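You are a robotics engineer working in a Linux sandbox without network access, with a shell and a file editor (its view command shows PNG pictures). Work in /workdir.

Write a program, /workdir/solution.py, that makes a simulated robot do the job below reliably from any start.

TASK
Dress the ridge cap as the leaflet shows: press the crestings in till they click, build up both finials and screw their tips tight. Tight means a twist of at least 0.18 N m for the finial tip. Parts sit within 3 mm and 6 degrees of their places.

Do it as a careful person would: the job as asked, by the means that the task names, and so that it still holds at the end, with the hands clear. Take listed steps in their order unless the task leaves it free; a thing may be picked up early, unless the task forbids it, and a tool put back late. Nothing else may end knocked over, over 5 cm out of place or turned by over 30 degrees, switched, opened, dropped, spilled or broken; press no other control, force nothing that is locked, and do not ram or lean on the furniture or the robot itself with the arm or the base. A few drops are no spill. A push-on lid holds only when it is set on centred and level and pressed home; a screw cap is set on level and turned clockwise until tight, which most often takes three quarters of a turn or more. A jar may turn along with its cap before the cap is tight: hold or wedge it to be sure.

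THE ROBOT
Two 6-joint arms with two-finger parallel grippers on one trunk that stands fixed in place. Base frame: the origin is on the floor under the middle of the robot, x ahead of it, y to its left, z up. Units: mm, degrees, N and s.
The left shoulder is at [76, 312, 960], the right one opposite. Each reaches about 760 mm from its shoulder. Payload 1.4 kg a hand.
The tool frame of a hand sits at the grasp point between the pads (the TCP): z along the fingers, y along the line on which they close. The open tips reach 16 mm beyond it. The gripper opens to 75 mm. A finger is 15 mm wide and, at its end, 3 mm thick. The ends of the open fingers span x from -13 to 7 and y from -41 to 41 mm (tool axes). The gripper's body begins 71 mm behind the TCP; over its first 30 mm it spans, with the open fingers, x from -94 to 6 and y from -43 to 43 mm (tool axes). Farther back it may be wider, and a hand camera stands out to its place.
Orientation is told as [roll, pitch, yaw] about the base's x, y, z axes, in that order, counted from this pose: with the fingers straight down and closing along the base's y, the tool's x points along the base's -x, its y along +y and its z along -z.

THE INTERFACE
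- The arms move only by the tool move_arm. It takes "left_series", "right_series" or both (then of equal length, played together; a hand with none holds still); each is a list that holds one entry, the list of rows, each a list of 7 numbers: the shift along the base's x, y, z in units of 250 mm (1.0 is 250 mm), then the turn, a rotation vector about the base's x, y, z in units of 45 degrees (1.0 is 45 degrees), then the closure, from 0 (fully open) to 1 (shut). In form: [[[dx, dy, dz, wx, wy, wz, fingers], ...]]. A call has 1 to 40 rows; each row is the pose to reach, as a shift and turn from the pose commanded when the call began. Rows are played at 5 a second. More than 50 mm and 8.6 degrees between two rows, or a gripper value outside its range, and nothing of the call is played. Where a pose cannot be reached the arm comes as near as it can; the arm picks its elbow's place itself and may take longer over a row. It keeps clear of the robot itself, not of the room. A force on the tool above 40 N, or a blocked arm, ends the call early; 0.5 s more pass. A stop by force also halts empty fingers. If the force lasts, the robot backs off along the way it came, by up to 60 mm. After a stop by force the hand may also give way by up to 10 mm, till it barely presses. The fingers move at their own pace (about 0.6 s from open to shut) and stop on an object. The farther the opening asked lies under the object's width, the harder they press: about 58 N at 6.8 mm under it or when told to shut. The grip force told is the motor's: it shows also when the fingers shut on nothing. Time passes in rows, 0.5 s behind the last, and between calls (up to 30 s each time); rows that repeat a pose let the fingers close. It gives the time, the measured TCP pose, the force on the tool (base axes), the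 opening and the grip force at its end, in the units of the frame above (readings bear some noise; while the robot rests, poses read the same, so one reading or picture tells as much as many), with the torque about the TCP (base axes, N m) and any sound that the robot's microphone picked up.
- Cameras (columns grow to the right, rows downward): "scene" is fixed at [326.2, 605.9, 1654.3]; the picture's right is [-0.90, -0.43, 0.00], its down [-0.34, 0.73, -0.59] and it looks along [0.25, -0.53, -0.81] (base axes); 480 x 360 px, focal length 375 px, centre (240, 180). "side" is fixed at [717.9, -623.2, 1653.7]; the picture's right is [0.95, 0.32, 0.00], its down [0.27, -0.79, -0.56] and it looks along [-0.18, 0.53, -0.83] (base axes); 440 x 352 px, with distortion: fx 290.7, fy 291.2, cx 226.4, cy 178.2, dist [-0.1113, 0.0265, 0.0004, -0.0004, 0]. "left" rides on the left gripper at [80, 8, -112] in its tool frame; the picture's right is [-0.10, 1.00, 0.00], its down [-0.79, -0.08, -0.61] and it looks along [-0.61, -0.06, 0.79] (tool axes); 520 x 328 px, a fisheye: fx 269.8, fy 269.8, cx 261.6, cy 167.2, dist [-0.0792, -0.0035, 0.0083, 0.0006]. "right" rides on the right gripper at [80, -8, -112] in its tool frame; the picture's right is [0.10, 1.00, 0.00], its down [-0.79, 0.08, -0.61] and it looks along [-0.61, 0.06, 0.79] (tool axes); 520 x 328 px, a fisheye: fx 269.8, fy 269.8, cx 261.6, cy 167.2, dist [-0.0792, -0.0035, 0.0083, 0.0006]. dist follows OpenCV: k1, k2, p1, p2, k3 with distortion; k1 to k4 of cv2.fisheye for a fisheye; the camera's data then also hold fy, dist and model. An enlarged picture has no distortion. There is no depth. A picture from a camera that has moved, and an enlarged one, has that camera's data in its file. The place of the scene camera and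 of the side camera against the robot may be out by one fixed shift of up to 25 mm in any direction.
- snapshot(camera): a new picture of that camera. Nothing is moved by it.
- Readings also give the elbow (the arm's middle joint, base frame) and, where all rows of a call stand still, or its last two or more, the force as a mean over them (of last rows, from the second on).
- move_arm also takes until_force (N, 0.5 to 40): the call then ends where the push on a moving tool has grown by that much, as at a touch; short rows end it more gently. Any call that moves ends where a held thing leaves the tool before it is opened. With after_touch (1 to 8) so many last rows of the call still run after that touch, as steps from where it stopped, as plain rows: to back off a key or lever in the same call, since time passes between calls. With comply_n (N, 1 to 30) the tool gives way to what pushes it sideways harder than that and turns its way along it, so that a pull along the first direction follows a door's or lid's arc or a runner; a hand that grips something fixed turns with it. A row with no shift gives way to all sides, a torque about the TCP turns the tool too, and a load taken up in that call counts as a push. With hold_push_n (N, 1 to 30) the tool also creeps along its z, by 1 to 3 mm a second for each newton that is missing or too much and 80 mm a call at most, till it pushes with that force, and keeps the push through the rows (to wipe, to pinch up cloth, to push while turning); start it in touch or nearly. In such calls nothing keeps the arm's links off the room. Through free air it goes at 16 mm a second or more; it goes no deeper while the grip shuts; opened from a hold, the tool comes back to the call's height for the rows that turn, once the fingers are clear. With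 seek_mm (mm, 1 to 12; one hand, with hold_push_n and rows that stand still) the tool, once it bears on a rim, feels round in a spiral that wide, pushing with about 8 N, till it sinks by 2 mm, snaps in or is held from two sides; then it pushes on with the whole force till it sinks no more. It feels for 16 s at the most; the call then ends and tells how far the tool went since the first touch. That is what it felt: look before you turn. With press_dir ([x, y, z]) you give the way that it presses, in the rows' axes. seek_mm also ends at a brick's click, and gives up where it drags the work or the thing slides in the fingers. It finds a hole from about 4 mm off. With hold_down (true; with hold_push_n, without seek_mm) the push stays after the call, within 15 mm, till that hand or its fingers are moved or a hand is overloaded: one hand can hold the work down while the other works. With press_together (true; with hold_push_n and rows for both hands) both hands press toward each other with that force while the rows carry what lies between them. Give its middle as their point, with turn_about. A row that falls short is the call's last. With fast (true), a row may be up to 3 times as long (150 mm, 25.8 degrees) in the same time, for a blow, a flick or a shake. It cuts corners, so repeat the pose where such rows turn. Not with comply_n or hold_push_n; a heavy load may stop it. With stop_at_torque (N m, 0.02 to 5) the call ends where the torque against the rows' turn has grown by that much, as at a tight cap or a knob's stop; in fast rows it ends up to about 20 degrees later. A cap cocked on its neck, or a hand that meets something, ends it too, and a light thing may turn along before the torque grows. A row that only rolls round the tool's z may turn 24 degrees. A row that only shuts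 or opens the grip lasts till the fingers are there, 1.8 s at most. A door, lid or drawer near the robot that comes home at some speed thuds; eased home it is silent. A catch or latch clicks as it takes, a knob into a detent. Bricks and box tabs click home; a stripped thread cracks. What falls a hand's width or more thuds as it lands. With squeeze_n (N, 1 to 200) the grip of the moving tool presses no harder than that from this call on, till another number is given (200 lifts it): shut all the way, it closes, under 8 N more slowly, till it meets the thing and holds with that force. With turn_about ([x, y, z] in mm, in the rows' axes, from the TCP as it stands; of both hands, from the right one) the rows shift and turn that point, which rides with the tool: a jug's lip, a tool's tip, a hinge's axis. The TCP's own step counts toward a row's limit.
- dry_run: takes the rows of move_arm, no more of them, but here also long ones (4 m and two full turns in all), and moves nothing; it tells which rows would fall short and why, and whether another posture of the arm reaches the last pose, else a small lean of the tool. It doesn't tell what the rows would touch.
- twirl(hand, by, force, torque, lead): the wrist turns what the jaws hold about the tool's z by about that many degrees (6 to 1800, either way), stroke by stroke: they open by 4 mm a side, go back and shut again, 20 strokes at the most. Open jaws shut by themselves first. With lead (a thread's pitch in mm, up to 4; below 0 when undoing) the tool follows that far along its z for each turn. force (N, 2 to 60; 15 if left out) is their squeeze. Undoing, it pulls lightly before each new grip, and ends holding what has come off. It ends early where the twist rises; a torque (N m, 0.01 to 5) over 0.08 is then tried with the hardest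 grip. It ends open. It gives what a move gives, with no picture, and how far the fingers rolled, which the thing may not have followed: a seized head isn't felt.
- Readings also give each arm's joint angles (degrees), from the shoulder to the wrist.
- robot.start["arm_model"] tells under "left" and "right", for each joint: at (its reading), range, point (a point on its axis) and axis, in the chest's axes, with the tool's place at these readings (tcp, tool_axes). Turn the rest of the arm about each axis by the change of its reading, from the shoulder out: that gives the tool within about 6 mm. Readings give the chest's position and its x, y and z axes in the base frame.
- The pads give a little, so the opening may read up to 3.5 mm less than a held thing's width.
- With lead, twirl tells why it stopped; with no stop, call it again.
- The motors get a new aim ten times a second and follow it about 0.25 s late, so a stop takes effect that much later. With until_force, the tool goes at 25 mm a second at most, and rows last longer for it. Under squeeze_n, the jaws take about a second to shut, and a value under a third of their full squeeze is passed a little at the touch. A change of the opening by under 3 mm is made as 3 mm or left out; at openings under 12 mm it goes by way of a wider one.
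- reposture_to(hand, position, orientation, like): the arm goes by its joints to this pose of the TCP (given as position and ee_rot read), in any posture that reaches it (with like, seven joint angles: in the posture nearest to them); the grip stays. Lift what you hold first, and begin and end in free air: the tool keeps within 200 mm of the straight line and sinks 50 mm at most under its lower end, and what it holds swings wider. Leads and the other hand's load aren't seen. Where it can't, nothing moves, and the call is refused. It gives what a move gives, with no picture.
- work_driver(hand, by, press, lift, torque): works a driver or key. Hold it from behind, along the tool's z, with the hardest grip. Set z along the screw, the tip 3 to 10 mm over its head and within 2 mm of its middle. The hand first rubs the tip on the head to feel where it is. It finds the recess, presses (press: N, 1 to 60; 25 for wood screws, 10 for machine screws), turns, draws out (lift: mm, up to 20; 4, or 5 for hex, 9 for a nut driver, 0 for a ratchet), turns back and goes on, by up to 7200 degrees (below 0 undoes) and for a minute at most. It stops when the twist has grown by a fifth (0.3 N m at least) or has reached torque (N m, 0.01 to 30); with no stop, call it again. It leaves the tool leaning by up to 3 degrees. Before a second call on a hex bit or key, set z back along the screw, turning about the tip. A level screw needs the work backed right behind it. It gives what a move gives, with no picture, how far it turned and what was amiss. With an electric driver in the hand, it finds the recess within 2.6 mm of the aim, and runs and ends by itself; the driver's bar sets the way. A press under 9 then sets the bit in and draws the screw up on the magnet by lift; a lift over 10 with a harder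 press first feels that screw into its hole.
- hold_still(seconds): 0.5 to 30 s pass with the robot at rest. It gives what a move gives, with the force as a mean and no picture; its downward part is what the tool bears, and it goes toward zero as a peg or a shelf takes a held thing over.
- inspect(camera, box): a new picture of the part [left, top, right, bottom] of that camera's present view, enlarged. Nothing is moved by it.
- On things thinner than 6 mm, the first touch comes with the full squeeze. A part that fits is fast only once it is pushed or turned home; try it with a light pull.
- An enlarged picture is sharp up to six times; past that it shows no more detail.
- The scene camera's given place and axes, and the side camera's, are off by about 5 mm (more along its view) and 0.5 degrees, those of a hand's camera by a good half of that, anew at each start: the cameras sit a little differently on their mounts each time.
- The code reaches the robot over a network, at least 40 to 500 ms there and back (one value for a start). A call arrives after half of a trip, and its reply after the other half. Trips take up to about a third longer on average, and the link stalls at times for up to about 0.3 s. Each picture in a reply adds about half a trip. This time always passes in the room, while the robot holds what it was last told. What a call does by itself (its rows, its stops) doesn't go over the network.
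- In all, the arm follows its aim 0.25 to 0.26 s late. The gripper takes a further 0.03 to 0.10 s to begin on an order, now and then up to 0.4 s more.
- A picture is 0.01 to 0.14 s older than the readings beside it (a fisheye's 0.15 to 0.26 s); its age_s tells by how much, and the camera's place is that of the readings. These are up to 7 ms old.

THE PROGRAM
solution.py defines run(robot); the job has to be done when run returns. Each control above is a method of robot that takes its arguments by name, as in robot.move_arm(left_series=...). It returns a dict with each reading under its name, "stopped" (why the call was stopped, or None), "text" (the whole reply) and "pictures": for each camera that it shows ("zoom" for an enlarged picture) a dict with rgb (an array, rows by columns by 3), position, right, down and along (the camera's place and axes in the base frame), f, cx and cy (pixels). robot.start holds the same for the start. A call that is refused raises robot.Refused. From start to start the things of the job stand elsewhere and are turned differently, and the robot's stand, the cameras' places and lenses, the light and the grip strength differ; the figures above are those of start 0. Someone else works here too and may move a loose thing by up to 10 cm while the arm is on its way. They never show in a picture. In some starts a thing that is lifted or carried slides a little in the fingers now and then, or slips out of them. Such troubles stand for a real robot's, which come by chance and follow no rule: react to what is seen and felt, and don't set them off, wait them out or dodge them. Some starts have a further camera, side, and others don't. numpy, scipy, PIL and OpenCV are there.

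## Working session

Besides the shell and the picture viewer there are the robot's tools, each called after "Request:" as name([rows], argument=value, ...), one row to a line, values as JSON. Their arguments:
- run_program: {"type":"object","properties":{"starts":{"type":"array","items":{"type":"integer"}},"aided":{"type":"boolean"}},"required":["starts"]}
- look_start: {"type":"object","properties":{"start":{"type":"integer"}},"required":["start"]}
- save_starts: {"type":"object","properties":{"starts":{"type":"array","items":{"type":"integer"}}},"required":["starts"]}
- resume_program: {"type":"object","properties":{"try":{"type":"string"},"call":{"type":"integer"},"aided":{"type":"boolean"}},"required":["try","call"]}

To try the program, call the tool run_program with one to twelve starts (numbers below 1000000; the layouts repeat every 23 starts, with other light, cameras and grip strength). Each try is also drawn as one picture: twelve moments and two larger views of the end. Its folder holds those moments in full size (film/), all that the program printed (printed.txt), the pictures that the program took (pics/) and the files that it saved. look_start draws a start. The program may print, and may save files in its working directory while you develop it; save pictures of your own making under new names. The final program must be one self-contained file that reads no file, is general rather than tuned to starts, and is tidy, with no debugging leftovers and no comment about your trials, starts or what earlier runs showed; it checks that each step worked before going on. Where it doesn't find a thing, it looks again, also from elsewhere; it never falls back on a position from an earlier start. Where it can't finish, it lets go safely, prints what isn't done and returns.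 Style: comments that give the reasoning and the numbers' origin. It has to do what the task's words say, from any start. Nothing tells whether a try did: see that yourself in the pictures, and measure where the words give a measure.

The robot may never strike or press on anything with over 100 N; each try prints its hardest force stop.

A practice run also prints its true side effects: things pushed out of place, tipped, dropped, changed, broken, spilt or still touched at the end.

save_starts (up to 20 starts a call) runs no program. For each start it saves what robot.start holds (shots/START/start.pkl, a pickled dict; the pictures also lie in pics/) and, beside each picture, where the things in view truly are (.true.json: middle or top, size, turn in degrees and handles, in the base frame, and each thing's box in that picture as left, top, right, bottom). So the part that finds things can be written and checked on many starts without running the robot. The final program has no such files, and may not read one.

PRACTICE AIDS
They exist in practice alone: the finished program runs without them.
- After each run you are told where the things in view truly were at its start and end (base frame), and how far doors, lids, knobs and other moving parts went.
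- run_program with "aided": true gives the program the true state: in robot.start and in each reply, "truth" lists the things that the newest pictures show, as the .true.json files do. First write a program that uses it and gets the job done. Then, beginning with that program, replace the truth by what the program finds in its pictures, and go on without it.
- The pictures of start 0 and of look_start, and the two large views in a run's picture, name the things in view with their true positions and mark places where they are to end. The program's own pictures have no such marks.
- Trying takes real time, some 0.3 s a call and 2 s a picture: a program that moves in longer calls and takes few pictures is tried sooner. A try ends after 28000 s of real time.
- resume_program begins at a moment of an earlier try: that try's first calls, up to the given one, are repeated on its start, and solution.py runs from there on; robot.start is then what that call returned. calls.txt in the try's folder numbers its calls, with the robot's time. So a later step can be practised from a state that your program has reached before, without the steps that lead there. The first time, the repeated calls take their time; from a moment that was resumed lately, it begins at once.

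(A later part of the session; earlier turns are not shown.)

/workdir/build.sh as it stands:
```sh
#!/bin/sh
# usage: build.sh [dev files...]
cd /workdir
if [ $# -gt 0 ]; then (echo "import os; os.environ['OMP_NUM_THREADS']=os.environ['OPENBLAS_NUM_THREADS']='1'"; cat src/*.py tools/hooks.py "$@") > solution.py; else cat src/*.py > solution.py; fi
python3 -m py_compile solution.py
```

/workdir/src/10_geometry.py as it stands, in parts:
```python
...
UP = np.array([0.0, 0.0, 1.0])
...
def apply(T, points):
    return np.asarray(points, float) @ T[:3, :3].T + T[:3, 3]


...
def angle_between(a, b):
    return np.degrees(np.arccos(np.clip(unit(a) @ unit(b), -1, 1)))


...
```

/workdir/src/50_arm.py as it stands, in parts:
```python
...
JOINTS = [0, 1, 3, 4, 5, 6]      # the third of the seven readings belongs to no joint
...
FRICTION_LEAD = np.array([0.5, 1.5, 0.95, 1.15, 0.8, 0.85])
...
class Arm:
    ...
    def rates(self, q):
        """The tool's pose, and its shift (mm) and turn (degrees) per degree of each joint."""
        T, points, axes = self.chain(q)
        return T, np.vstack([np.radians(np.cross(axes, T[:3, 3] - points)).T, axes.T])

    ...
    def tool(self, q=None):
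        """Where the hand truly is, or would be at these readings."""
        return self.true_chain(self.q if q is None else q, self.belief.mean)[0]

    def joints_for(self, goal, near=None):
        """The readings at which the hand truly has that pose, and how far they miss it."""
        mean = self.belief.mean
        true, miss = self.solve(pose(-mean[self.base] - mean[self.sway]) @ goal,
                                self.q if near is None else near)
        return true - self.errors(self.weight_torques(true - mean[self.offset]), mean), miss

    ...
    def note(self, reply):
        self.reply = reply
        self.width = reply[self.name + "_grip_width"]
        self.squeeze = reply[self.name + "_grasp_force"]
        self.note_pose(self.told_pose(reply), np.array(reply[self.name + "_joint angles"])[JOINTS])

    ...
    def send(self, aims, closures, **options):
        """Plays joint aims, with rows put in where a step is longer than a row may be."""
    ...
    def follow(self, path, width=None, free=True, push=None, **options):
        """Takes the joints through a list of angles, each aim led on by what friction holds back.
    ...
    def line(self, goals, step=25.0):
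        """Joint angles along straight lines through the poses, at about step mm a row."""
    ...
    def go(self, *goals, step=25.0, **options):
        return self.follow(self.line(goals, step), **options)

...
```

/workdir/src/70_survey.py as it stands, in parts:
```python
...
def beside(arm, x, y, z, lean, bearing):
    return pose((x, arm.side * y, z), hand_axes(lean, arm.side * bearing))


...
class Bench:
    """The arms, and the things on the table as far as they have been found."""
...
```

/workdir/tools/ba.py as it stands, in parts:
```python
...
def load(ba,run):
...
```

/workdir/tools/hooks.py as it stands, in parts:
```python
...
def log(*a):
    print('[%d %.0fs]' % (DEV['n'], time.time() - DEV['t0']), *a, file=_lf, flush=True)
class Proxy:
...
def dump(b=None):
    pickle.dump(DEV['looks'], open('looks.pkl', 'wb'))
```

View /workdir/v/m.png

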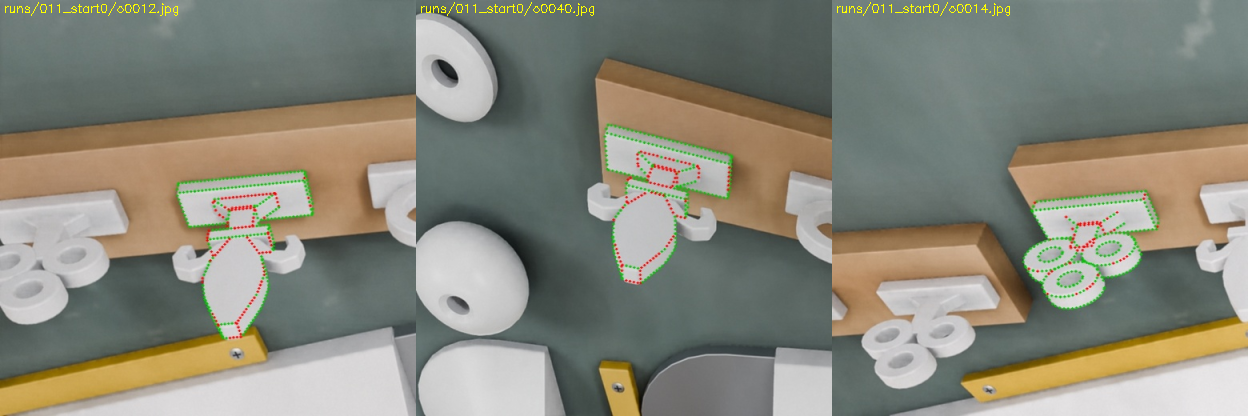

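```bash
cd /workdir; cat > tools/x3.py <<'E'
def run(robot):
    b = Bench(Proxy(robot)); rng = np.random.default_rng(1); a = b.arms[0]
    def rd(r): return np.array(r['left_joint angles'])[JOINTS]
    # near stretch
    for T in (beside(a, 632, 199, 981, 30, -25), beside(a, 500, 250, 1000, 30, 0), beside(a, 720, 350, 990, 50, 0), beside(a, 500, 250, 1000, 30, 0), beside(a, 790, 380, 900, 68, 5)):
        q, miss = a.joints_for(T); a.go(T, step=45)
        log('want', q, miss, 'aim', a.aim); log('  q', a.q, 'read', rd(a.reply))
        for k in range(3):
            a.note(a.robot.hold_still(seconds=0.5)); log('  q', a.q, 'read', rd(a.reply))
    # camera on the table
    for lean in (40, 70):
        a.go(beside(a, 620, 540, 900, lean, 15)); a.go(beside(a, 620, 540, 830 if lean == 70 else 790, lean, 15))
        for z in (range(820, 770, -5) if lean == 70 else range(780, 735, -5)):
            a.go(beside(a, 620, 540, z, lean, 15), free=False); T = a.tool()
            log('lean', lean, 'z', z, T[:3, 3], 'lean %.1f' % angle_between(T[:3, 2], -UP), 'cam', apply(T, (80, 8, -112)), 'corner', apply(T, (6.4, 0, 16)), a.reply['left_contact_force'])
            if T[2, 3] > z + 12: break
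        a.go(beside(a, 620, 540, 900, lean, 15))
    a.go(beside(a, 620, 400, 1000, 50, 0)); T = beside(a, 670, 128, 980, 50, -10); a.go(T)
    q0 = a.joints_for(T)[0]; log(q0); way = np.array([1, 1, 1, -1, 1, 1.])
    for B, n1, n2 in ((0, 0, 2), (0.5, 1, 2), (0.5, 2, 2), (1, 1, 2), (1, 2, 2), (2, 2, 2), (1, 3, 3)):
        E = []
        for k in range(14):
            q = q0 + rng.uniform(-.4, .4, 6)
            if B:
                aims = [q - way * (B + FRICTION_LEAD)] * n1 + [q + way * FRICTION_LEAD] * n2; w = way
            else:
                w = np.sign(q - a.q); aims = [q + w * FRICTION_LEAD] * n2
            a.send(aims, [0] * len(aims)); E.append((a.q - q) * w)
        E = np.array(E); log(B, n1, n2, 'mean', E.mean(0), 'std', E.std(0))
E
./build.sh tools/x3.py
```

```text
(no output)
```

Request:
run_program(starts=[0,3], aided=true)

```text
start 0: the program ran to its end; ended at 242 s after 141 calls; force stops 0; side effects: none; picture: runs/012_start0/film.png
truly, at the start (base frame, mm): end hood middle [773.0, 346.0, 767.0], turned 68.0 degrees; weather washer middle [454.0, 254.0, 744.0], turned 76.0 degrees; finial pedestal middle [571.0, 234.0, 758.0], turned 84.0 degrees; finial globe middle [560.0, 321.0, 762.0], turned 56.0 degrees; finial collar middle [453.0, 318.0, 746.0], turned 77.0 degrees; end hood middle [676.0, -370.0, 767.0], turned -94.0 degrees; weather washer middle [650.0, -468.0, 744.0], turned -98.0 degrees; finial pedestal middle [459.0, -441.0, 758.0], turned -117.0 degrees; finial globe middle [574.0, -339.0, 762.0], turned -76.0 degrees; finial collar middle [494.0, -323.0, 746.0], turned -77.0 degrees; lily cresting middle [527.0, 68.0, 793.0], turned -97.0 degrees; clover cresting middle [518.0, -4.0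, 783.0], turned -97.0 degrees; ring cresting middle [536.0, 139.0, 774.0], turned -97.0 degrees; finial tip middle [538.0, 441.0, 779.0], turned -117.0 degrees; lily cresting middle [514.0, -238.0, 793.0], turned -99.0 degrees; clover cresting middle [537.0, -96.0, 783.0], turned -99.0 degrees
truly, at the end (base frame, mm): end hood middle [773.0, 346.0, 767.0], turned 68.0 degrees; weather washer middle [454.0, 254.0, 744.0], turned 76.0 degrees; finial pedestal middle [571.0, 234.0, 758.0], turned 84.0 degrees; finial globe middle [560.0, 321.0, 762.0], turned 56.0 degrees; finial collar middle [453.0, 318.0, 746.0], turned 77.0 degrees; end hood middle [676.0, -370.0, 767.0], turned -94.0 degrees; weather washer middle [650.0, -468.0, 744.0], turned -98.0 degrees; finial pedestal middle [459.0, -441.0, 758.0], turned -117.0 degrees; finial globe middle [574.0, -339.0, 762.0], turned -76.0 degrees; finial collar middle [494.0, -323.0, 746.0], turned -77.0 degrees; lily cresting middle [527.0, 68.0, 793.0], turned -97.0 degrees; clover cresting middle [518.0, -4.0, 783.0], turned -97.0 degrees; ring cresting middle [536.0, 139.0, 774.0], turned -97.0 degrees; finial tip middle [538.0, 441.0, 779.0], turned -117.0 degrees; lily cresting middle [514.0, -238.0, 793.0], turned -99.0 degrees; clover cresting middle [537.0, -96.0, 783.0], turned -99.0 degrees

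start 3: the program ran to its end; ended at 227 s after 140 calls; force stops 0; side effects: none; picture: runs/012_start3/film.png
truly, at the start (base frame, mm): end hood middle [737.0, 342.0, 767.0], turned 80.0 degrees; weather washer middle [461.0, 220.0, 744.0], turned 59.0 degrees; finial pedestal middle [554.0, 237.0, 758.0], turned 75.0 degrees; finial globe middle [553.0, 310.0, 762.0], turned 92.0 degrees; finial collar middle [476.0, 289.0, 746.0], turned 75.0 degrees; end hood middle [741.0, -367.0, 767.0], turned -87.0 degrees; weather washer middle [545.0, -469.0, 744.0], turned -85.0 degrees; finial pedestal middle [462.0, -432.0, 758.0], turned -73.0 degrees; finial globe middle [562.0, -301.0, 762.0], turned -99.0 degrees; finial collar middle [549.0, -373.0, 746.0], turned -101.0 degrees; lily cresting middle [495.0, 66.0, 793.0], turned -108.0 degrees; clover cresting middle [472.0, -2.0, 783.0], turned -108.0 degrees; ring cresting middle [517.0, 134.0, 774.0], turned -108.0 degrees; finial tip middle [565.0, 456.0, 779.0], turned -96.0 degrees; lily cresting middle [479.0, -242.0, 793.0], turned -96.0 degrees; clover cresting middle [493.0, -99.0, 783.0], turned -96.0 degrees
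truly, at the end (base frame, mm): end hood middle [737.0, 342.0, 767.0], turned 80.0 degrees; weather washer middle [461.0, 220.0, 744.0], turned 59.0 degrees; finial pedestal middle [554.0, 237.0, 758.0], turned 75.0 degrees; finial globe middle [553.0, 310.0, 762.0], turned 92.0 degrees; finial collar middle [476.0, 289.0, 746.0], turned 75.0 degrees; end hood middle [741.0, -367.0, 767.0], turned -87.0 degrees; weather washer middle [545.0, -469.0, 744.0], turned -85.0 degrees; finial pedestal middle [462.0, -432.0, 758.0], turned -73.0 degrees; finial globe middle [562.0, -301.0, 762.0], turned -99.0 degrees; finial collar middle [549.0, -373.0, 746.0], turned -101.0 degrees; lily cresting middle [495.0, 66.0, 793.0], turned -108.0 degrees; clover cresting middle [472.0, -2.0, 783.0], turned -108.0 degrees; ring cresting middle [517.0, 134.0, 774.0], turned -108.0 degrees; finial tip middle [565.0, 456.0, 779.0], turned -96.0 degrees; lily cresting middle [479.0, -242.0, 793.0], turned -96.0 degrees; clover cresting middle [493.0, -99.0, 783.0], turned -96.0 degrees
```

```bash
cd /workdir; cat runs/012_start0/log.txt | cut -c1-220; tail -n 8 runs/012_start3/log.txt
```

```text
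[1 2s] want [  8.76  68.12   2.    80.47  81.97 -14.11] 26.90011618129138 aim [  9.26  56.85  22.95  69.13  81.17 -14.96]
[1 2s]   q [  9.26  54.89  23.67  67.48  82.13 -14.23] read [  9.3  55.1  23.3  67.6  82.2 -14.2]
[2 2s]   q [  9.26  55.43  24.33  68.28  82.1  -14.14] read [  9.3  55.9  23.4  68.8  82.  -14.2]
[3 3s]   q [  9.23  55.67  23.53  68.56  81.95 -14.2 ] read [  9.3  55.9  23.1  68.8  82.  -14.2]
[4 4s]   q [  9.26  55.7   23.46  68.57  82.07 -14.17] read [  9.3  55.9  23.   68.8  82.  -14.2]
[5 5s] want [ 7.2  19.91 78.86 51.42 93.6   6.25] 0.0007731041643977062 aim [ 6.7  19.46 79.14 51.07 94.4   7.1 ]
[5 5s]   q [ 7.16 20.24 78.49 51.87 93.69  5.99] read [ 7.2 20.3 78.5 51.9 93.6  6. ]
[6 5s]   q [ 7.16 20.2  78.72 51.78 93.62  6.25] read [ 7.2 20.3 78.6 51.8 93.6  6.3]
[7 6s]   q [ 7.14 20.19 78.75 51.75 93.62  6.24] read [ 7.2 20.3 78.6 51.8 93.6  6.3]
[8 7s]   q [ 7.12 20.16 78.79 51.74 93.6   6.21] read [ 7.1 20.2 78.7 51.8 93.6  6.3]
[9 8s] want [-5.11 71.61  2.   56.23 86.1  -3.27] 17.33846670156032 aim [-5.59 61.59 24.63 43.6  85.22 -4.06]
[9 8s]   q [-5.48 59.67 26.83 42.3  86.02 -3.11] read [-5.5 59.8 26.5 42.6 86.  -3.1]
[10 8s]   q [-5.49 60.02 25.51 42.88 85.84 -3.21] read [-5.5 59.9 25.9 42.7 85.9 -3.2]
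[11 9s]   q [-5.49 60.02 25.5  42.89 85.84 -3.21] read [-5.5 59.9 25.8 42.7 85.9 -3.2]
[12 10s]   q [-5.5  59.74 26.11 42.46 85.82 -3.22] read [-5.5 59.9 25.8 42.7 85.9 -3.2]
[13 11s] want [ 7.2  19.91 78.86 51.42 93.6   6.25] 0.001855538077165308 aim [ 7.45 19.3  79.33 52.57 94.36  7.24]
[13 11s]   q [ 7.38 21.04 77.28 51.67 93.71  6.22] read [ 7.4 21.1 77.2 51.7 93.8  6.3]
[14 11s]   q [ 7.37 21.03 77.42 52.15 93.74  6.43] read [ 7.4 21.1 77.3 52.2 93.8  6.4]
[15 12s]   q [ 7.37 21.01 77.45 52.14 93.74  6.43] read [ 7.4 21.1 77.3 52.2 93.8  6.4]
[16 13s]   q [ 7.41 21.02 77.46 52.14 93.86  6.46] read [ 7.4 21.1 77.3 52.2 93.8  6.4]
[17 14s] want [-6.56 75.72 26.77  9.52 88.57 -0.58] 0.002534992660132369 aim [-6.85 77.43 25.19 10.54 87.73 -1.45]
[17 14s]   q [-6.9  73.33 31.09  7.08 88.37 -0.8 ] read [-6.9 73.4 30.9  7.2 88.3 -0.8]
[18 14s]   q [-6.91 73.72 30.    7.88 88.26 -0.85] read [-6.9 73.6 30.2  7.8 88.2 -0.9]
[19 15s]   q [-6.91 73.72 30.    7.88 88.26 -0.85] read [-6.9 73.6 30.2  7.8 88.2 -0.9]
[20 16s]   q [-6.91 73.79 29.83  7.98 88.26 -0.85] read [-6.9 73.7 30.1  7.8 88.2 -0.9]
[23 19s] lean 40 z 780 [616.5 538.5 775.3] lean 39.1 cam [486.25 511.77 811.73] corner [621.46 539.77 758.85] [-2.9, -1.1, 0.4]
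[24 20s] lean 40 z 775 [618.2 539.6 772.2] lean 39.5 cam [487.69 512.88 807.72] corner [623.26 540.94 755.78] [-4.6, -2.4, 1.5]
[25 21s] lean 40 z 770 [617.8 539.5 768.2] lean 39.7 cam [487.22 512.55 803.27] corner [622.91 540.88 751.8 ] [0.3, 0.4, 1.5]
[26 21s] lean 40 z 765 [618.8 538.7 767.6] lean 39.9 cam [488.06 511.91 802.2 ] corner [623.98 540.07 751.22] [-4.1, -1.3, 2.3]
[27 22s] lean 40 z 760 [618.3 539.9 767.3] lean 39.9 cam [487.55 513.15 801.91] corner [623.47 541.29 750.92] [-5.9, -2.3, 3.7]
[28 23s] lean 40 z 755 [619.  538.  766.6] lean 39.8 cam [488.23 511.65 801.42] corner [624.16 539.32 750.21] [-8.7, -2.8, 8.2]
[29 23s] lean 40 z 750 [618.4 540.2 766.1] lean 39.8 cam [487.75 513.27 800.95] corner [623.54 541.6  749.71] [-8.2, -3.3, 7.8]
[33 27s] lean 70 z 820 [623.3 540.9 823.6] lean 70.7 cam [493.63 514.18 785.14] corner [635.82 544.33 812.27] [-2.1, -1.5, 1.2]
[34 28s] lean 70 z 815 [621.7 540.3 815.3] lean 70.3 cam [491.68 513.96 777.76] corner [634.16 543.67 803.88] [-0.3, 0.1, 1.9]
[35 29s] lean 70 z 810 [620.8 540.1 810.7] lean 70.1 cam [490.69 513.59 773.61] corner [633.22 543.44 799.24] [0.5, -0.5, 0.1]
[36 29s] lean 70 z 805 [621.  540.  805.5] lean 70.4 cam [491.01 513.84 767.72] corner [633.49 543.34 794.1 ] [0.8, 0.2, 1.0]
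[37 30s] lean 70 z 800 [623.6 541.5 806. ] lean 70.9 cam [494.   515.07 767.08] corner [636.17 544.93 794.72] [-2.5, -1.3, 1.1]
[38 30s] lean 70 z 795 [623.  541.7 801.7] lean 71.0 cam [493.42 515.55 762.56] corner [635.59 545.12 790.44] [-1.2, -1.7, 6.4]
[39 31s] lean 70 z 790 [622.8 542.1 801.3] lean 71.0 cam [493.35 515.3  762.16] corner [635.37 545.59 790.04] [-3.1, -1.6, 9.5]
[40 32s] lean 70 z 785 [626.2 542.6 803. ] lean 71.5 cam [496.99 516.34 762.71] corner [638.88 546.07 791.86] [-6.4, -3.7, 9.4]
[43 36s] [16.8  53.21 39.06 37.92 95.21  4.39]
[57 45s] 0 0 2 mean [ 0.13 -0.22 -0.44  0.08 -0.02  0.06] std [0.12 0.32 0.96 0.52 0.16 0.14]
[71 57s] 0.5 1 2 mean [ 0.13  0.32  1.    0.63  0.08 -0.07] std [0.1  0.37 0.77 0.42 0.16 0.11]
[85 72s] 0.5 2 2 mean [ 0.03 -0.35  2.    1.02 -0.04 -0.1 ] std [0.11 0.37 0.58 0.35 0.16 0.09]
[99 85s] 1 1 2 mean [ 0.06 -0.07  1.15  0.54 -0.15 -0.09] std [0.1  0.57 0.72 0.48 0.1  0.11]
[113 101s] 1 2 2 mean [ 0.06 -0.11  1.18  0.42 -0.34 -0.17] std [0.1  0.52 1.28 0.58 0.13 0.1 ]
[127 117s] 2 2 2 mean [ 0.4   0.02  0.76  0.18 -0.15 -0.05] std [0.1  0.7  1.09 0.54 0.17 0.12]
[141 135s] 1 3 3 mean [ 0.18 -0.43  1.68  0.74 -0.12 -0.08] std [0.08 0.4  0.58 0.25 0.2  0.14]
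[42 33s] [16.78 53.32 38.84 38.04 95.2   4.38]
[56 41s] 0 0 2 mean [ 0.12 -0.23 -0.74 -0.33  0.01  0.15] std [0.14 0.89 1.84 0.75 0.21 0.11]
[70 54s] 0.5 1 2 mean [ 0.03  0.4   0.99  0.64 -0.08 -0.02] std [0.17 0.26 0.79 0.39 0.21 0.13]
[84 67s] 0.5 2 2 mean [-0.02 -0.06  1.62  0.94 -0.2   0.  ] std [0.17 0.4  1.12 0.55 0.15 0.16]
[98 80s] 1 1 2 mean [ 0.   -0.15  1.36  0.63 -0.22  0.03] std [0.13 0.29 0.87 0.47 0.17 0.13]
[112 95s] 1 2 2 mean [ 0.17 -0.15  1.53  0.78 -0.21  0.03] std [0.11 0.44 0.72 0.33 0.11 0.12]
[126 110s] 2 2 2 mean [ 0.36 -0.15  1.19  0.35 -0.25  0.01] std [0.18 0.75 1.31 0.81 0.19 0.16]
[140 128s] 1 3 3 mean [ 0.18 -0.49  1.81  0.84 -0.17  0.08] std [0.12 0.5  1.3  0.67 0.16 0.14]
```

```bash
cd /workdir; cat > tools/x3.py <<'E'
def run(robot):
    b = Bench(Proxy(robot)); rng = np.random.default_rng(1); a = b.arms[0]; D = []
    def rd(r): return np.array(r['left_joint angles'])[JOINTS]
    a.go(beside(a, 500, 400, 1000, 40, 0)); T = beside(a, 670, 128, 980, 50, -10); a.go(T)
    q0 = a.joints_for(T)[0]; log(q0)
    def do(aims, tag):
        a.send(aims, [0] * len(aims)); D.append((tag, aims[-1], a.q, rd(a.reply), a.reply['t']))
    for j in (1, 2, 3):
        do([q0] * 3, 'c')
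        for d in np.r_[np.arange(0, 3, .3), np.arange(3, -3, -.3), np.arange(-3, 0.1, .3)]:
            q = q0.copy(); q[j] += d; do([q], j)
    for k in range(40):
        q = q0 + rng.uniform(-.4, .4, 6); w = np.sign(q - a.q); do([q + w * FRICTION_LEAD] * 2, 'r'); do([a.aim], 'h')
    pickle.dump((q0, D), open('d.pkl', 'wb'))
E
./build.sh tools/x3.py
```

```text
(no output)
```

Request:
run_program(starts=[0], aided=true)

```text
start 0: the program ran to its end; ended at 208 s after 208 calls; force stops 0; side effects: none; picture: runs/013_start0/film.png
truly, at the start (base frame, mm): end hood middle [773.0, 346.0, 767.0], turned 68.0 degrees; weather washer middle [454.0, 254.0, 744.0], turned 76.0 degrees; finial pedestal middle [571.0, 234.0, 758.0], turned 84.0 degrees; finial globe middle [560.0, 321.0, 762.0], turned 56.0 degrees; finial collar middle [453.0, 318.0, 746.0], turned 77.0 degrees; end hood middle [676.0, -370.0, 767.0], turned -94.0 degrees; weather washer middle [650.0, -468.0, 744.0], turned -98.0 degrees; finial pedestal middle [459.0, -441.0, 758.0], turned -117.0 degrees; finial globe middle [574.0, -339.0, 762.0], turned -76.0 degrees; finial collar middle [494.0, -323.0, 746.0], turned -77.0 degrees; lily cresting middle [527.0, 68.0, 793.0], turned -97.0 degrees; clover cresting middle [518.0, -4.0, 783.0], turned -97.0 degrees; ring cresting middle [536.0, 139.0, 774.0], turned -97.0 degrees; finial tip middle [538.0, 441.0, 779.0], turned -117.0 degrees; lily cresting middle [514.0, -238.0, 793.0], turned -99.0 degrees; clover cresting middle [537.0, -96.0, 783.0], turned -99.0 degrees
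truly, at the end (base frame, mm): end hood middle [773.0, 346.0, 767.0], turned 68.0 degrees; weather washer middle [454.0, 254.0, 744.0], turned 76.0 degrees; finial pedestal middle [571.0, 234.0, 758.0], turned 84.0 degrees; finial globe middle [560.0, 321.0, 762.0], turned 56.0 degrees; finial collar middle [453.0, 318.0, 746.0], turned 77.0 degrees; end hood middle [676.0, -370.0, 767.0], turned -94.0 degrees; weather washer middle [650.0, -468.0, 744.0], turned -98.0 degrees; finial pedestal middle [459.0, -441.0, 758.0], turned -117.0 degrees; finial globe middle [574.0, -339.0, 762.0], turned -76.0 degrees; finial collar middle [494.0, -323.0, 746.0], turned -77.0 degrees; lily cresting middle [527.0, 68.0, 793.0], turned -97.0 degrees; clover cresting middle [518.0, -4.0, 783.0], turned -97.0 degrees; ring cresting middle [536.0, 139.0, 774.0], turned -97.0 degrees; finial tip middle [538.0, 441.0, 779.0], turned -117.0 degrees; lily cresting middle [514.0, -238.0, 793.0], turned -99.0 degrees; clover cresting middle [537.0, -96.0, 783.0], turned -99.0 degrees
```

```bash
cd /workdir; cat runs/013_start0/log.txt | cut -c1-220; cat > /tmp/a.py <<'E'
import pickle, numpy as np, matplotlib; matplotlib.use('Agg'); import matplotlib.pyplot as P
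q0,D=pickle.load(open('runs/013_start0/d.pkl','rb'))
A=np.array([d[1]-q0 for d in D]);Q=np.array([d[2]-q0 for d in D]);R=np.array([d[3]-q0 for d in D])
f,ax=P.subplots(4,1,figsize=(18,11))
for j in range(4): ax[j].plot(A[:,j],'k.-',lw=.5); ax[j].plot(Q[:,j],'r.-'); ax[j].plot(R[:,j],'b.-',lw=.5); ax[j].grid()
P.tight_layout();P.savefig('v/m.png',dpi=90)
E
python3 /tmp/a.py
```

```text
[2 3s] [16.8  53.21 39.06 37.92 95.21  4.39]Traceback (most recent call last):
  File "/tmp/a.py", line 1, in <module>
    import pickle, numpy as np, matplotlib; matplotlib.use('Agg'); import matplotlib.pyplot as P
    ^^^^^^^^^^^^^^^^^^^^^^^^^^^^^^^^^^^^^^
ModuleNotFoundError: No module named 'matplotlib'
```

View /workdir/v/m.png

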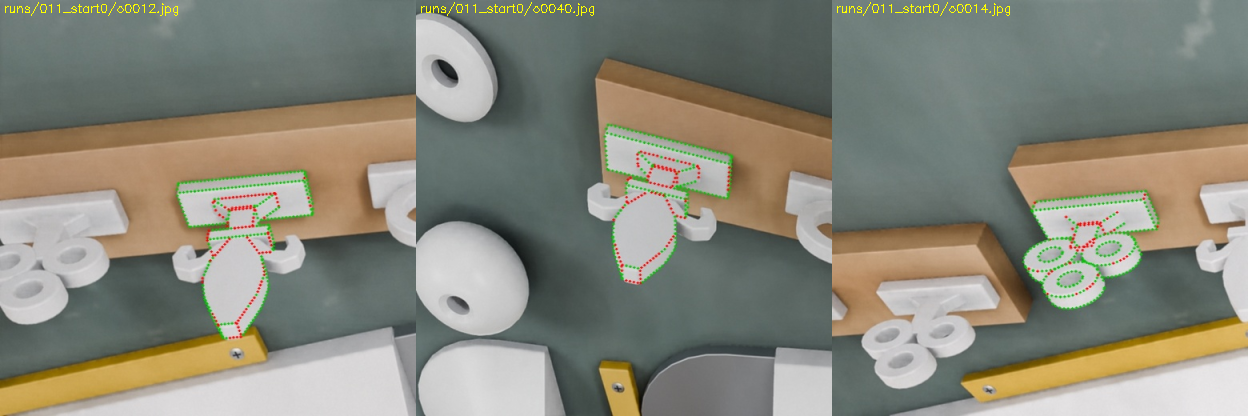

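```bash
cd /workdir; cat > tools/plot.py <<'E'
import cv2, numpy as np
def plot(panels, out='/workdir/v/m.png', W=1500, H=200, names=None):
    im=np.full((H*len(panels),W,3),255,np.uint8); cols=[(0,0,0),(0,0,255),(255,0,0),(0,160,0),(200,0,200),(0,160,200)]
    for k,ss in enumerate(panels):
        ss=[np.asarray(s,float) for s in ss]; lo=min(np.nanmin(s) for s in ss); hi=max(np.nanmax(s) for s in ss)+1e-6; n=max(len(s) for s in ss)
        Y=lambda v:int(k*H+H-8-(v-lo)/(hi-lo)*(H-16)); st=10**np.floor(np.log10((hi-lo)/2)); st*=(1 if (hi-lo)/st<8 else 2)
        for g in np.arange(np.ceil(lo/st)*st,hi,st): cv2.line(im,(40,Y(g)),(W,Y(g)),(215,215,215)); cv2.putText(im,'%.3g'%round(g,6),(2,Y(g)+4),0,.4,(0,0,0))
        for s,c in zip(ss,cols):
            P=np.array([(45+int(i*(W-50)/max(n-1,1)),Y(v)) for i,v in enumerate(s) if v==v]); cv2.polylines(im,[P],False,c,1,cv2.LINE_AA)
            for p in P: cv2.circle(im,tuple(map(int,p)),2,c,-1)
        cv2.line(im,(0,k*H),(W,k*H),(0,0,0))
        if names: cv2.putText(im,names[k],(60,k*H+15),0,.5,(0,0,0))
    cv2.imwrite(out,im)
E
cat > /tmp/a.py <<'E'
import pickle, numpy as np,sys; sys.path.insert(0,'tools'); from plot import plot
q0,D=pickle.load(open('runs/013_start0/d.pkl','rb'))
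A=np.array([d[1]-q0 for d in D]);Q=np.array([d[2]-q0 for d in D]);R=np.array([d[3]-q0 for d in D])
plot([[A[:,j],Q[:,j],R[:,j]] for j in range(4)],H=230)
E
python3 /tmp/a.py
```

```text
(no output)
```

View /workdir/v/m.png

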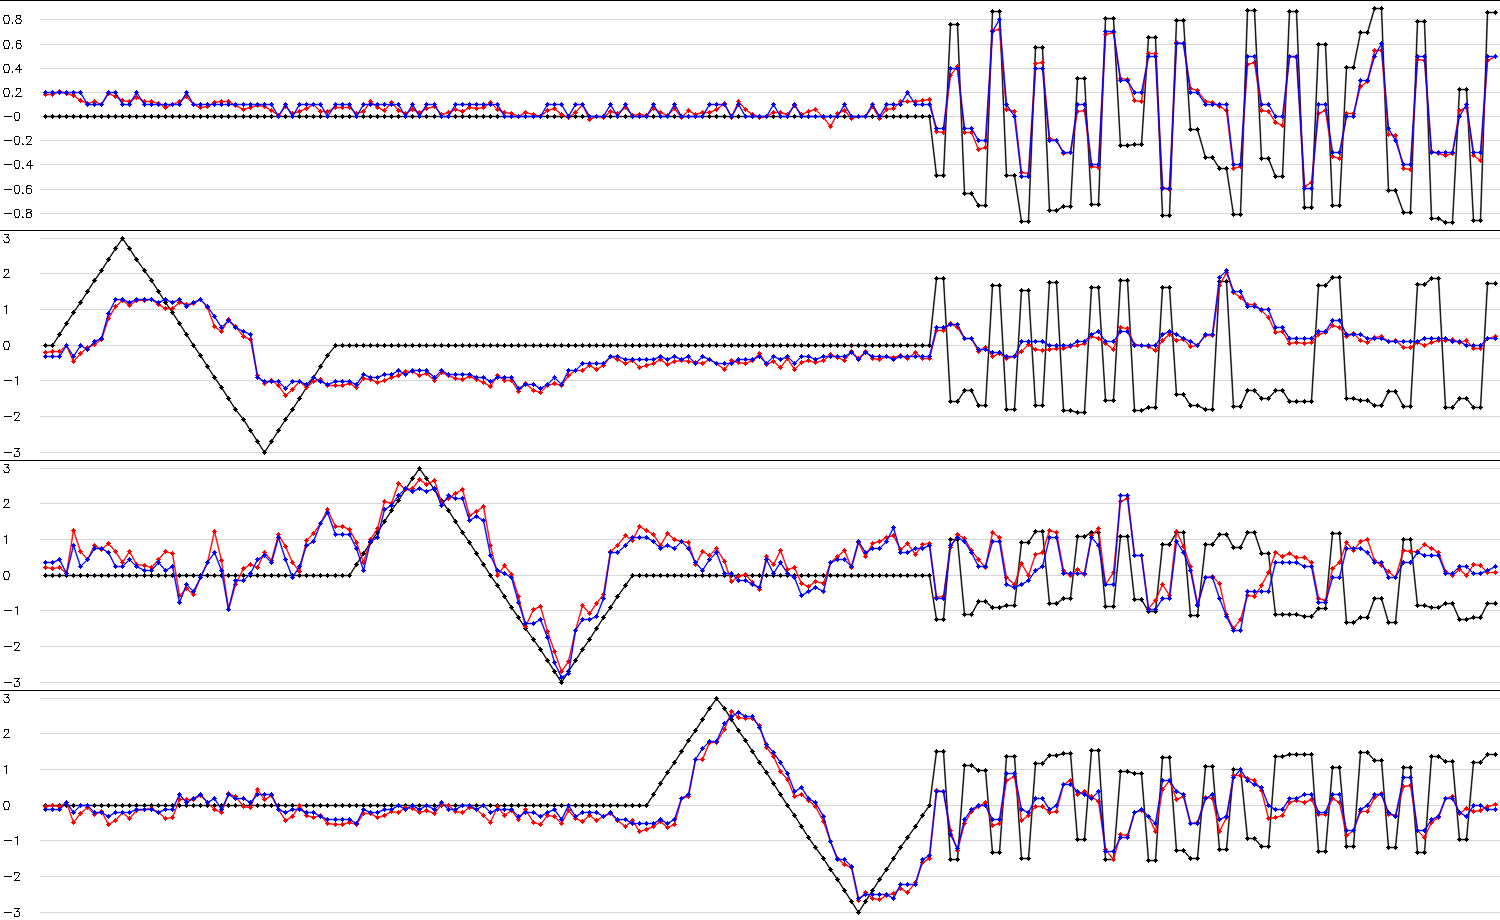

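```bash
cd /workdir; cat > tools/x3.py <<'E'
def run(robot):
    b = Bench(Proxy(robot)); rng = np.random.default_rng(1); a = b.arms[0]; D = []
    def rd(r): return np.array(r['left_joint angles'])[JOINTS]
    a.go(beside(a, 500, 400, 1000, 40, 0))
    def do(rows, tag):
        r = a.robot.move_arm(left_series=[[[*(np.array(x) / 250), 0, 0, 0, 0] for x in rows]]); a.note(r)
        w = np.r_[r['left_contact_force'], r['left_ft_torque']]; J = a.rates(a.q)[1]
        tau = np.degrees(J[:3].T @ w[:3]) / 1000 + J[3:].T @ w[3:]
        D.append((tag, a.aim, a.q, rd(r), tau, np.array(r['left_position']), r['t']))
    for T in (beside(a, 670, 128, 980, 50, -10), beside(a, 560, 128, 980, 50, -10)):
        a.go(T); q0 = a.q; a.send([q0] * 3, [0] * 3); log(q0, len(D))
        for k in range(8): do([(0, 0, 0)], 'zero')
        for k in range(14): do([(0, 0, .02 * (-1) ** k)], 'tiny')
        for k in range(14): do([(0, 0, 1 * (-1) ** k)], '1mm')
        for k in range(14): do([(0, 0, 1 * (-1) ** k)] * 5, '1mm hold')
        for k in range(14): do([(0, 0, .2 * i * (-1) ** k) for i in range(1, 6)], '1mm ramp')
        for k in range(14): do([(0, 0, 5 * (-1) ** k)], '5mm')
    pickle.dump(D, open('d.pkl', 'wb'))
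E
./build.sh tools/x3.py
```

```text
(no output)
```

Request:
run_program(starts=[0], aided=true)

```text
start 0: the program ran to its end; ended at 199 s after 161 calls; force stops 0; side effects: none; picture: runs/014_start0/film.png
truly, at the start (base frame, mm): end hood middle [773.0, 346.0, 767.0], turned 68.0 degrees; weather washer middle [454.0, 254.0, 744.0], turned 76.0 degrees; finial pedestal middle [571.0, 234.0, 758.0], turned 84.0 degrees; finial globe middle [560.0, 321.0, 762.0], turned 56.0 degrees; finial collar middle [453.0, 318.0, 746.0], turned 77.0 degrees; end hood middle [676.0, -370.0, 767.0], turned -94.0 degrees; weather washer middle [650.0, -468.0, 744.0], turned -98.0 degrees; finial pedestal middle [459.0, -441.0, 758.0], turned -117.0 degrees; finial globe middle [574.0, -339.0, 762.0], turned -76.0 degrees; finial collar middle [494.0, -323.0, 746.0], turned -77.0 degrees; lily cresting middle [527.0, 68.0, 793.0], turned -97.0 degrees; clover cresting middle [518.0, -4.0, 783.0], turned -97.0 degrees; ring cresting middle [536.0, 139.0, 774.0], turned -97.0 degrees; finial tip middle [538.0, 441.0, 779.0], turned -117.0 degrees; lily cresting middle [514.0, -238.0, 793.0], turned -99.0 degrees; clover cresting middle [537.0, -96.0, 783.0], turned -99.0 degrees
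truly, at the end (base frame, mm): end hood middle [773.0, 346.0, 767.0], turned 68.0 degrees; weather washer middle [454.0, 254.0, 744.0], turned 76.0 degrees; finial pedestal middle [571.0, 234.0, 758.0], turned 84.0 degrees; finial globe middle [560.0, 321.0, 762.0], turned 56.0 degrees; finial collar middle [453.0, 318.0, 746.0], turned 77.0 degrees; end hood middle [676.0, -370.0, 767.0], turned -94.0 degrees; weather washer middle [650.0, -468.0, 744.0], turned -98.0 degrees; finial pedestal middle [459.0, -441.0, 758.0], turned -117.0 degrees; finial globe middle [574.0, -339.0, 762.0], turned -76.0 degrees; finial collar middle [494.0, -323.0, 746.0], turned -77.0 degrees; lily cresting middle [527.0, 68.0, 793.0], turned -97.0 degrees; clover cresting middle [518.0, -4.0, 783.0], turned -97.0 degrees; ring cresting middle [536.0, 139.0, 774.0], turned -97.0 degrees; finial tip middle [538.0, 441.0, 779.0], turned -117.0 degrees; lily cresting middle [514.0, -238.0, 793.0], turned -99.0 degrees; clover cresting middle [537.0, -96.0, 783.0], turned -99.0 degrees
```

```bash
cd /workdir; cat runs/014_start0/log.txt | cut -c1-220; cat > /tmp/a.py <<'E'
import pickle, numpy as np,sys; sys.path.insert(0,'tools'); from plot import plot
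D=pickle.load(open('runs/014_start0/d.pkl','rb')); K=np.array([1.35,1.35,1.35,.18,.18,.18])
A=np.array([d[1] for d in D]);Q=np.array([d[2] for d in D])-A;R=np.array([d[3] for d in D])-A;T=np.array([d[4] for d in D])/K
P=np.array([d[5] for d in D]); P[:78]-=P[0].copy(); P[78:]-=P[78].copy()
plot([[R[:,j]-T[:,j],Q[:,j],R[:,j]] for j in range(4)]+[list(P.T)],H=200)
E
python3 /tmp/a.py
```

```text
[3 5s] [17.12 52.18 41.12 36.65 94.75  4.39] 0
[83 57s] [20.98 23.67 87.82 19.31 98.21  7.03] 78
```

View /workdir/v/m.png

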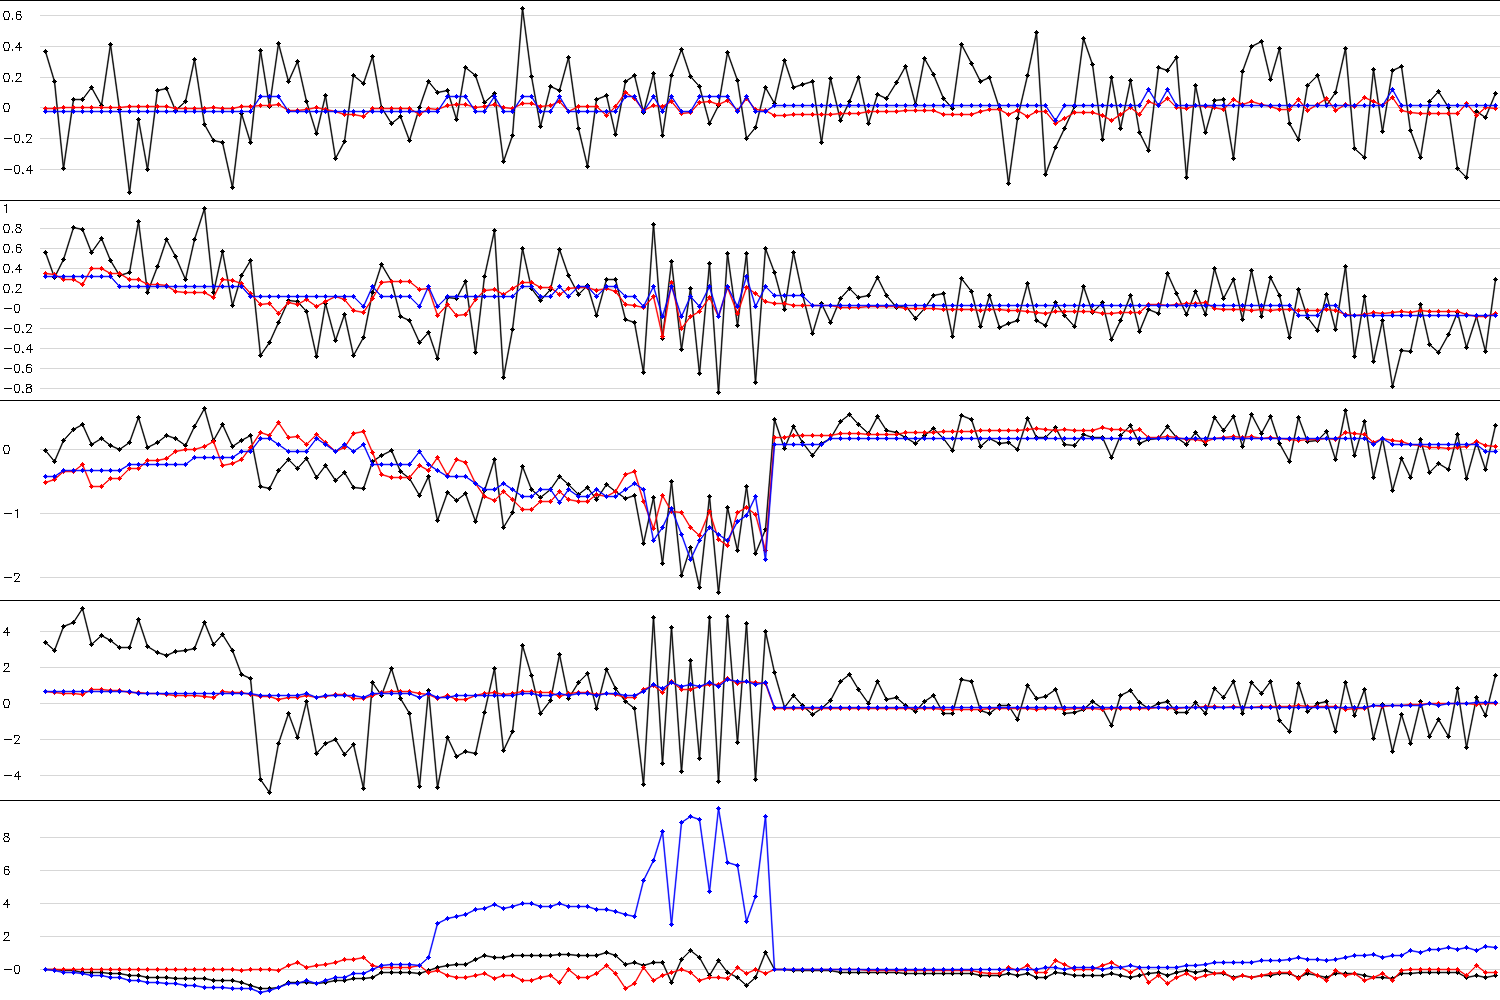

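```bash
cd /workdir; cat > tools/x3.py <<'E'
def run(robot):
    b = Bench(Proxy(robot)); rng = np.random.default_rng(1); a = b.arms[0]; D = []
    def rd(r): return np.array(r['left_joint angles'])[JOINTS]
    a.go(beside(a, 500, 400, 1000, 40, 0))
    for j3 in (35, 50, 65):
        q0 = np.array([10, 72 - j3 * .5, j3, 55 - j3 * .5, 92, 3.]); a.follow([q0 - 3, q0])
        # shake out so that the joints sit in the middle of their bands
        a.send([q0 + s * FRICTION_LEAD * k for k in (1.5, 1.2, 1, .8) for s in (1, 1, -1, -1)] + [q0] * 3, [0] * 19)
        log(j3, a.tool()[:3, 3], 'q-aim', a.q - q0)
        for j, step, n in ((0, .3, 1), (0, 1, 1), (0, 1, 6), (1, .4, 1), (1, .4, 4), (1, 2.5, 1), (1, 2.5, 8), (5, 2, 1)):
            R = []
            for k in range(8):
                e = np.eye(6)[j] * step * (-1) ** k; s = a.aim
                a.send([s + e * (i + 1) / n for i in range(n)], [0] * n); R.append(rd(a.reply) - q0)
            R = np.array(R); log('  J', j + 1, step, n, 'J2', R[:, 1].round(1), 'J3', R[:, 2].round(1), 'J4', R[:, 3].round(1))
E
./build.sh tools/x3.py
```

```text
(no output)
```

Request:
run_program(starts=[0], aided=true)

```text
start 0: the program ran to its end; ended at 276 s after 199 calls; force stops 0; side effects: none; picture: runs/015_start0/film.png
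truly, at the start (base frame, mm): end hood middle [773.0, 346.0, 767.0], turned 68.0 degrees; weather washer middle [454.0, 254.0, 744.0], turned 76.0 degrees; finial pedestal middle [571.0, 234.0, 758.0], turned 84.0 degrees; finial globe middle [560.0, 321.0, 762.0], turned 56.0 degrees; finial collar middle [453.0, 318.0, 746.0], turned 77.0 degrees; end hood middle [676.0, -370.0, 767.0], turned -94.0 degrees; weather washer middle [650.0, -468.0, 744.0], turned -98.0 degrees; finial pedestal middle [459.0, -441.0, 758.0], turned -117.0 degrees; finial globe middle [574.0, -339.0, 762.0], turned -76.0 degrees; finial collar middle [494.0, -323.0, 746.0], turned -77.0 degrees; lily cresting middle [527.0, 68.0, 793.0], turned -97.0 degrees; clover cresting middle [518.0, -4.0, 783.0], turned -97.0 degrees; ring cresting middle [536.0, 139.0, 774.0], turned -97.0 degrees; finial tip middle [538.0, 441.0, 779.0], turned -117.0 degrees; lily cresting middle [514.0, -238.0, 793.0], turned -99.0 degrees; clover cresting middle [537.0, -96.0, 783.0], turned -99.0 degrees
truly, at the end (base frame, mm): end hood middle [773.0, 346.0, 767.0], turned 68.0 degrees; weather washer middle [454.0, 254.0, 744.0], turned 76.0 degrees; finial pedestal middle [571.0, 234.0, 758.0], turned 84.0 degrees; finial globe middle [560.0, 321.0, 762.0], turned 56.0 degrees; finial collar middle [453.0, 318.0, 746.0], turned 77.0 degrees; end hood middle [676.0, -370.0, 767.0], turned -94.0 degrees; weather washer middle [650.0, -468.0, 744.0], turned -98.0 degrees; finial pedestal middle [459.0, -441.0, 758.0], turned -117.0 degrees; finial globe middle [574.0, -339.0, 762.0], turned -76.0 degrees; finial collar middle [494.0, -323.0, 746.0], turned -77.0 degrees; lily cresting middle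 [527.0, 68.0, 793.0], turned -97.0 degrees; clover cresting middle [518.0, -4.0, 783.0], turned -97.0 degrees; ring cresting middle [536.0, 139.0, 774.0], turned -97.0 degrees; finial tip middle [538.0, 441.0, 779.0], turned -117.0 degrees; lily cresting middle [514.0, -238.0, 793.0], turned -99.0 degrees; clover cresting middle [537.0, -96.0, 783.0], turned -99.0 degrees
```

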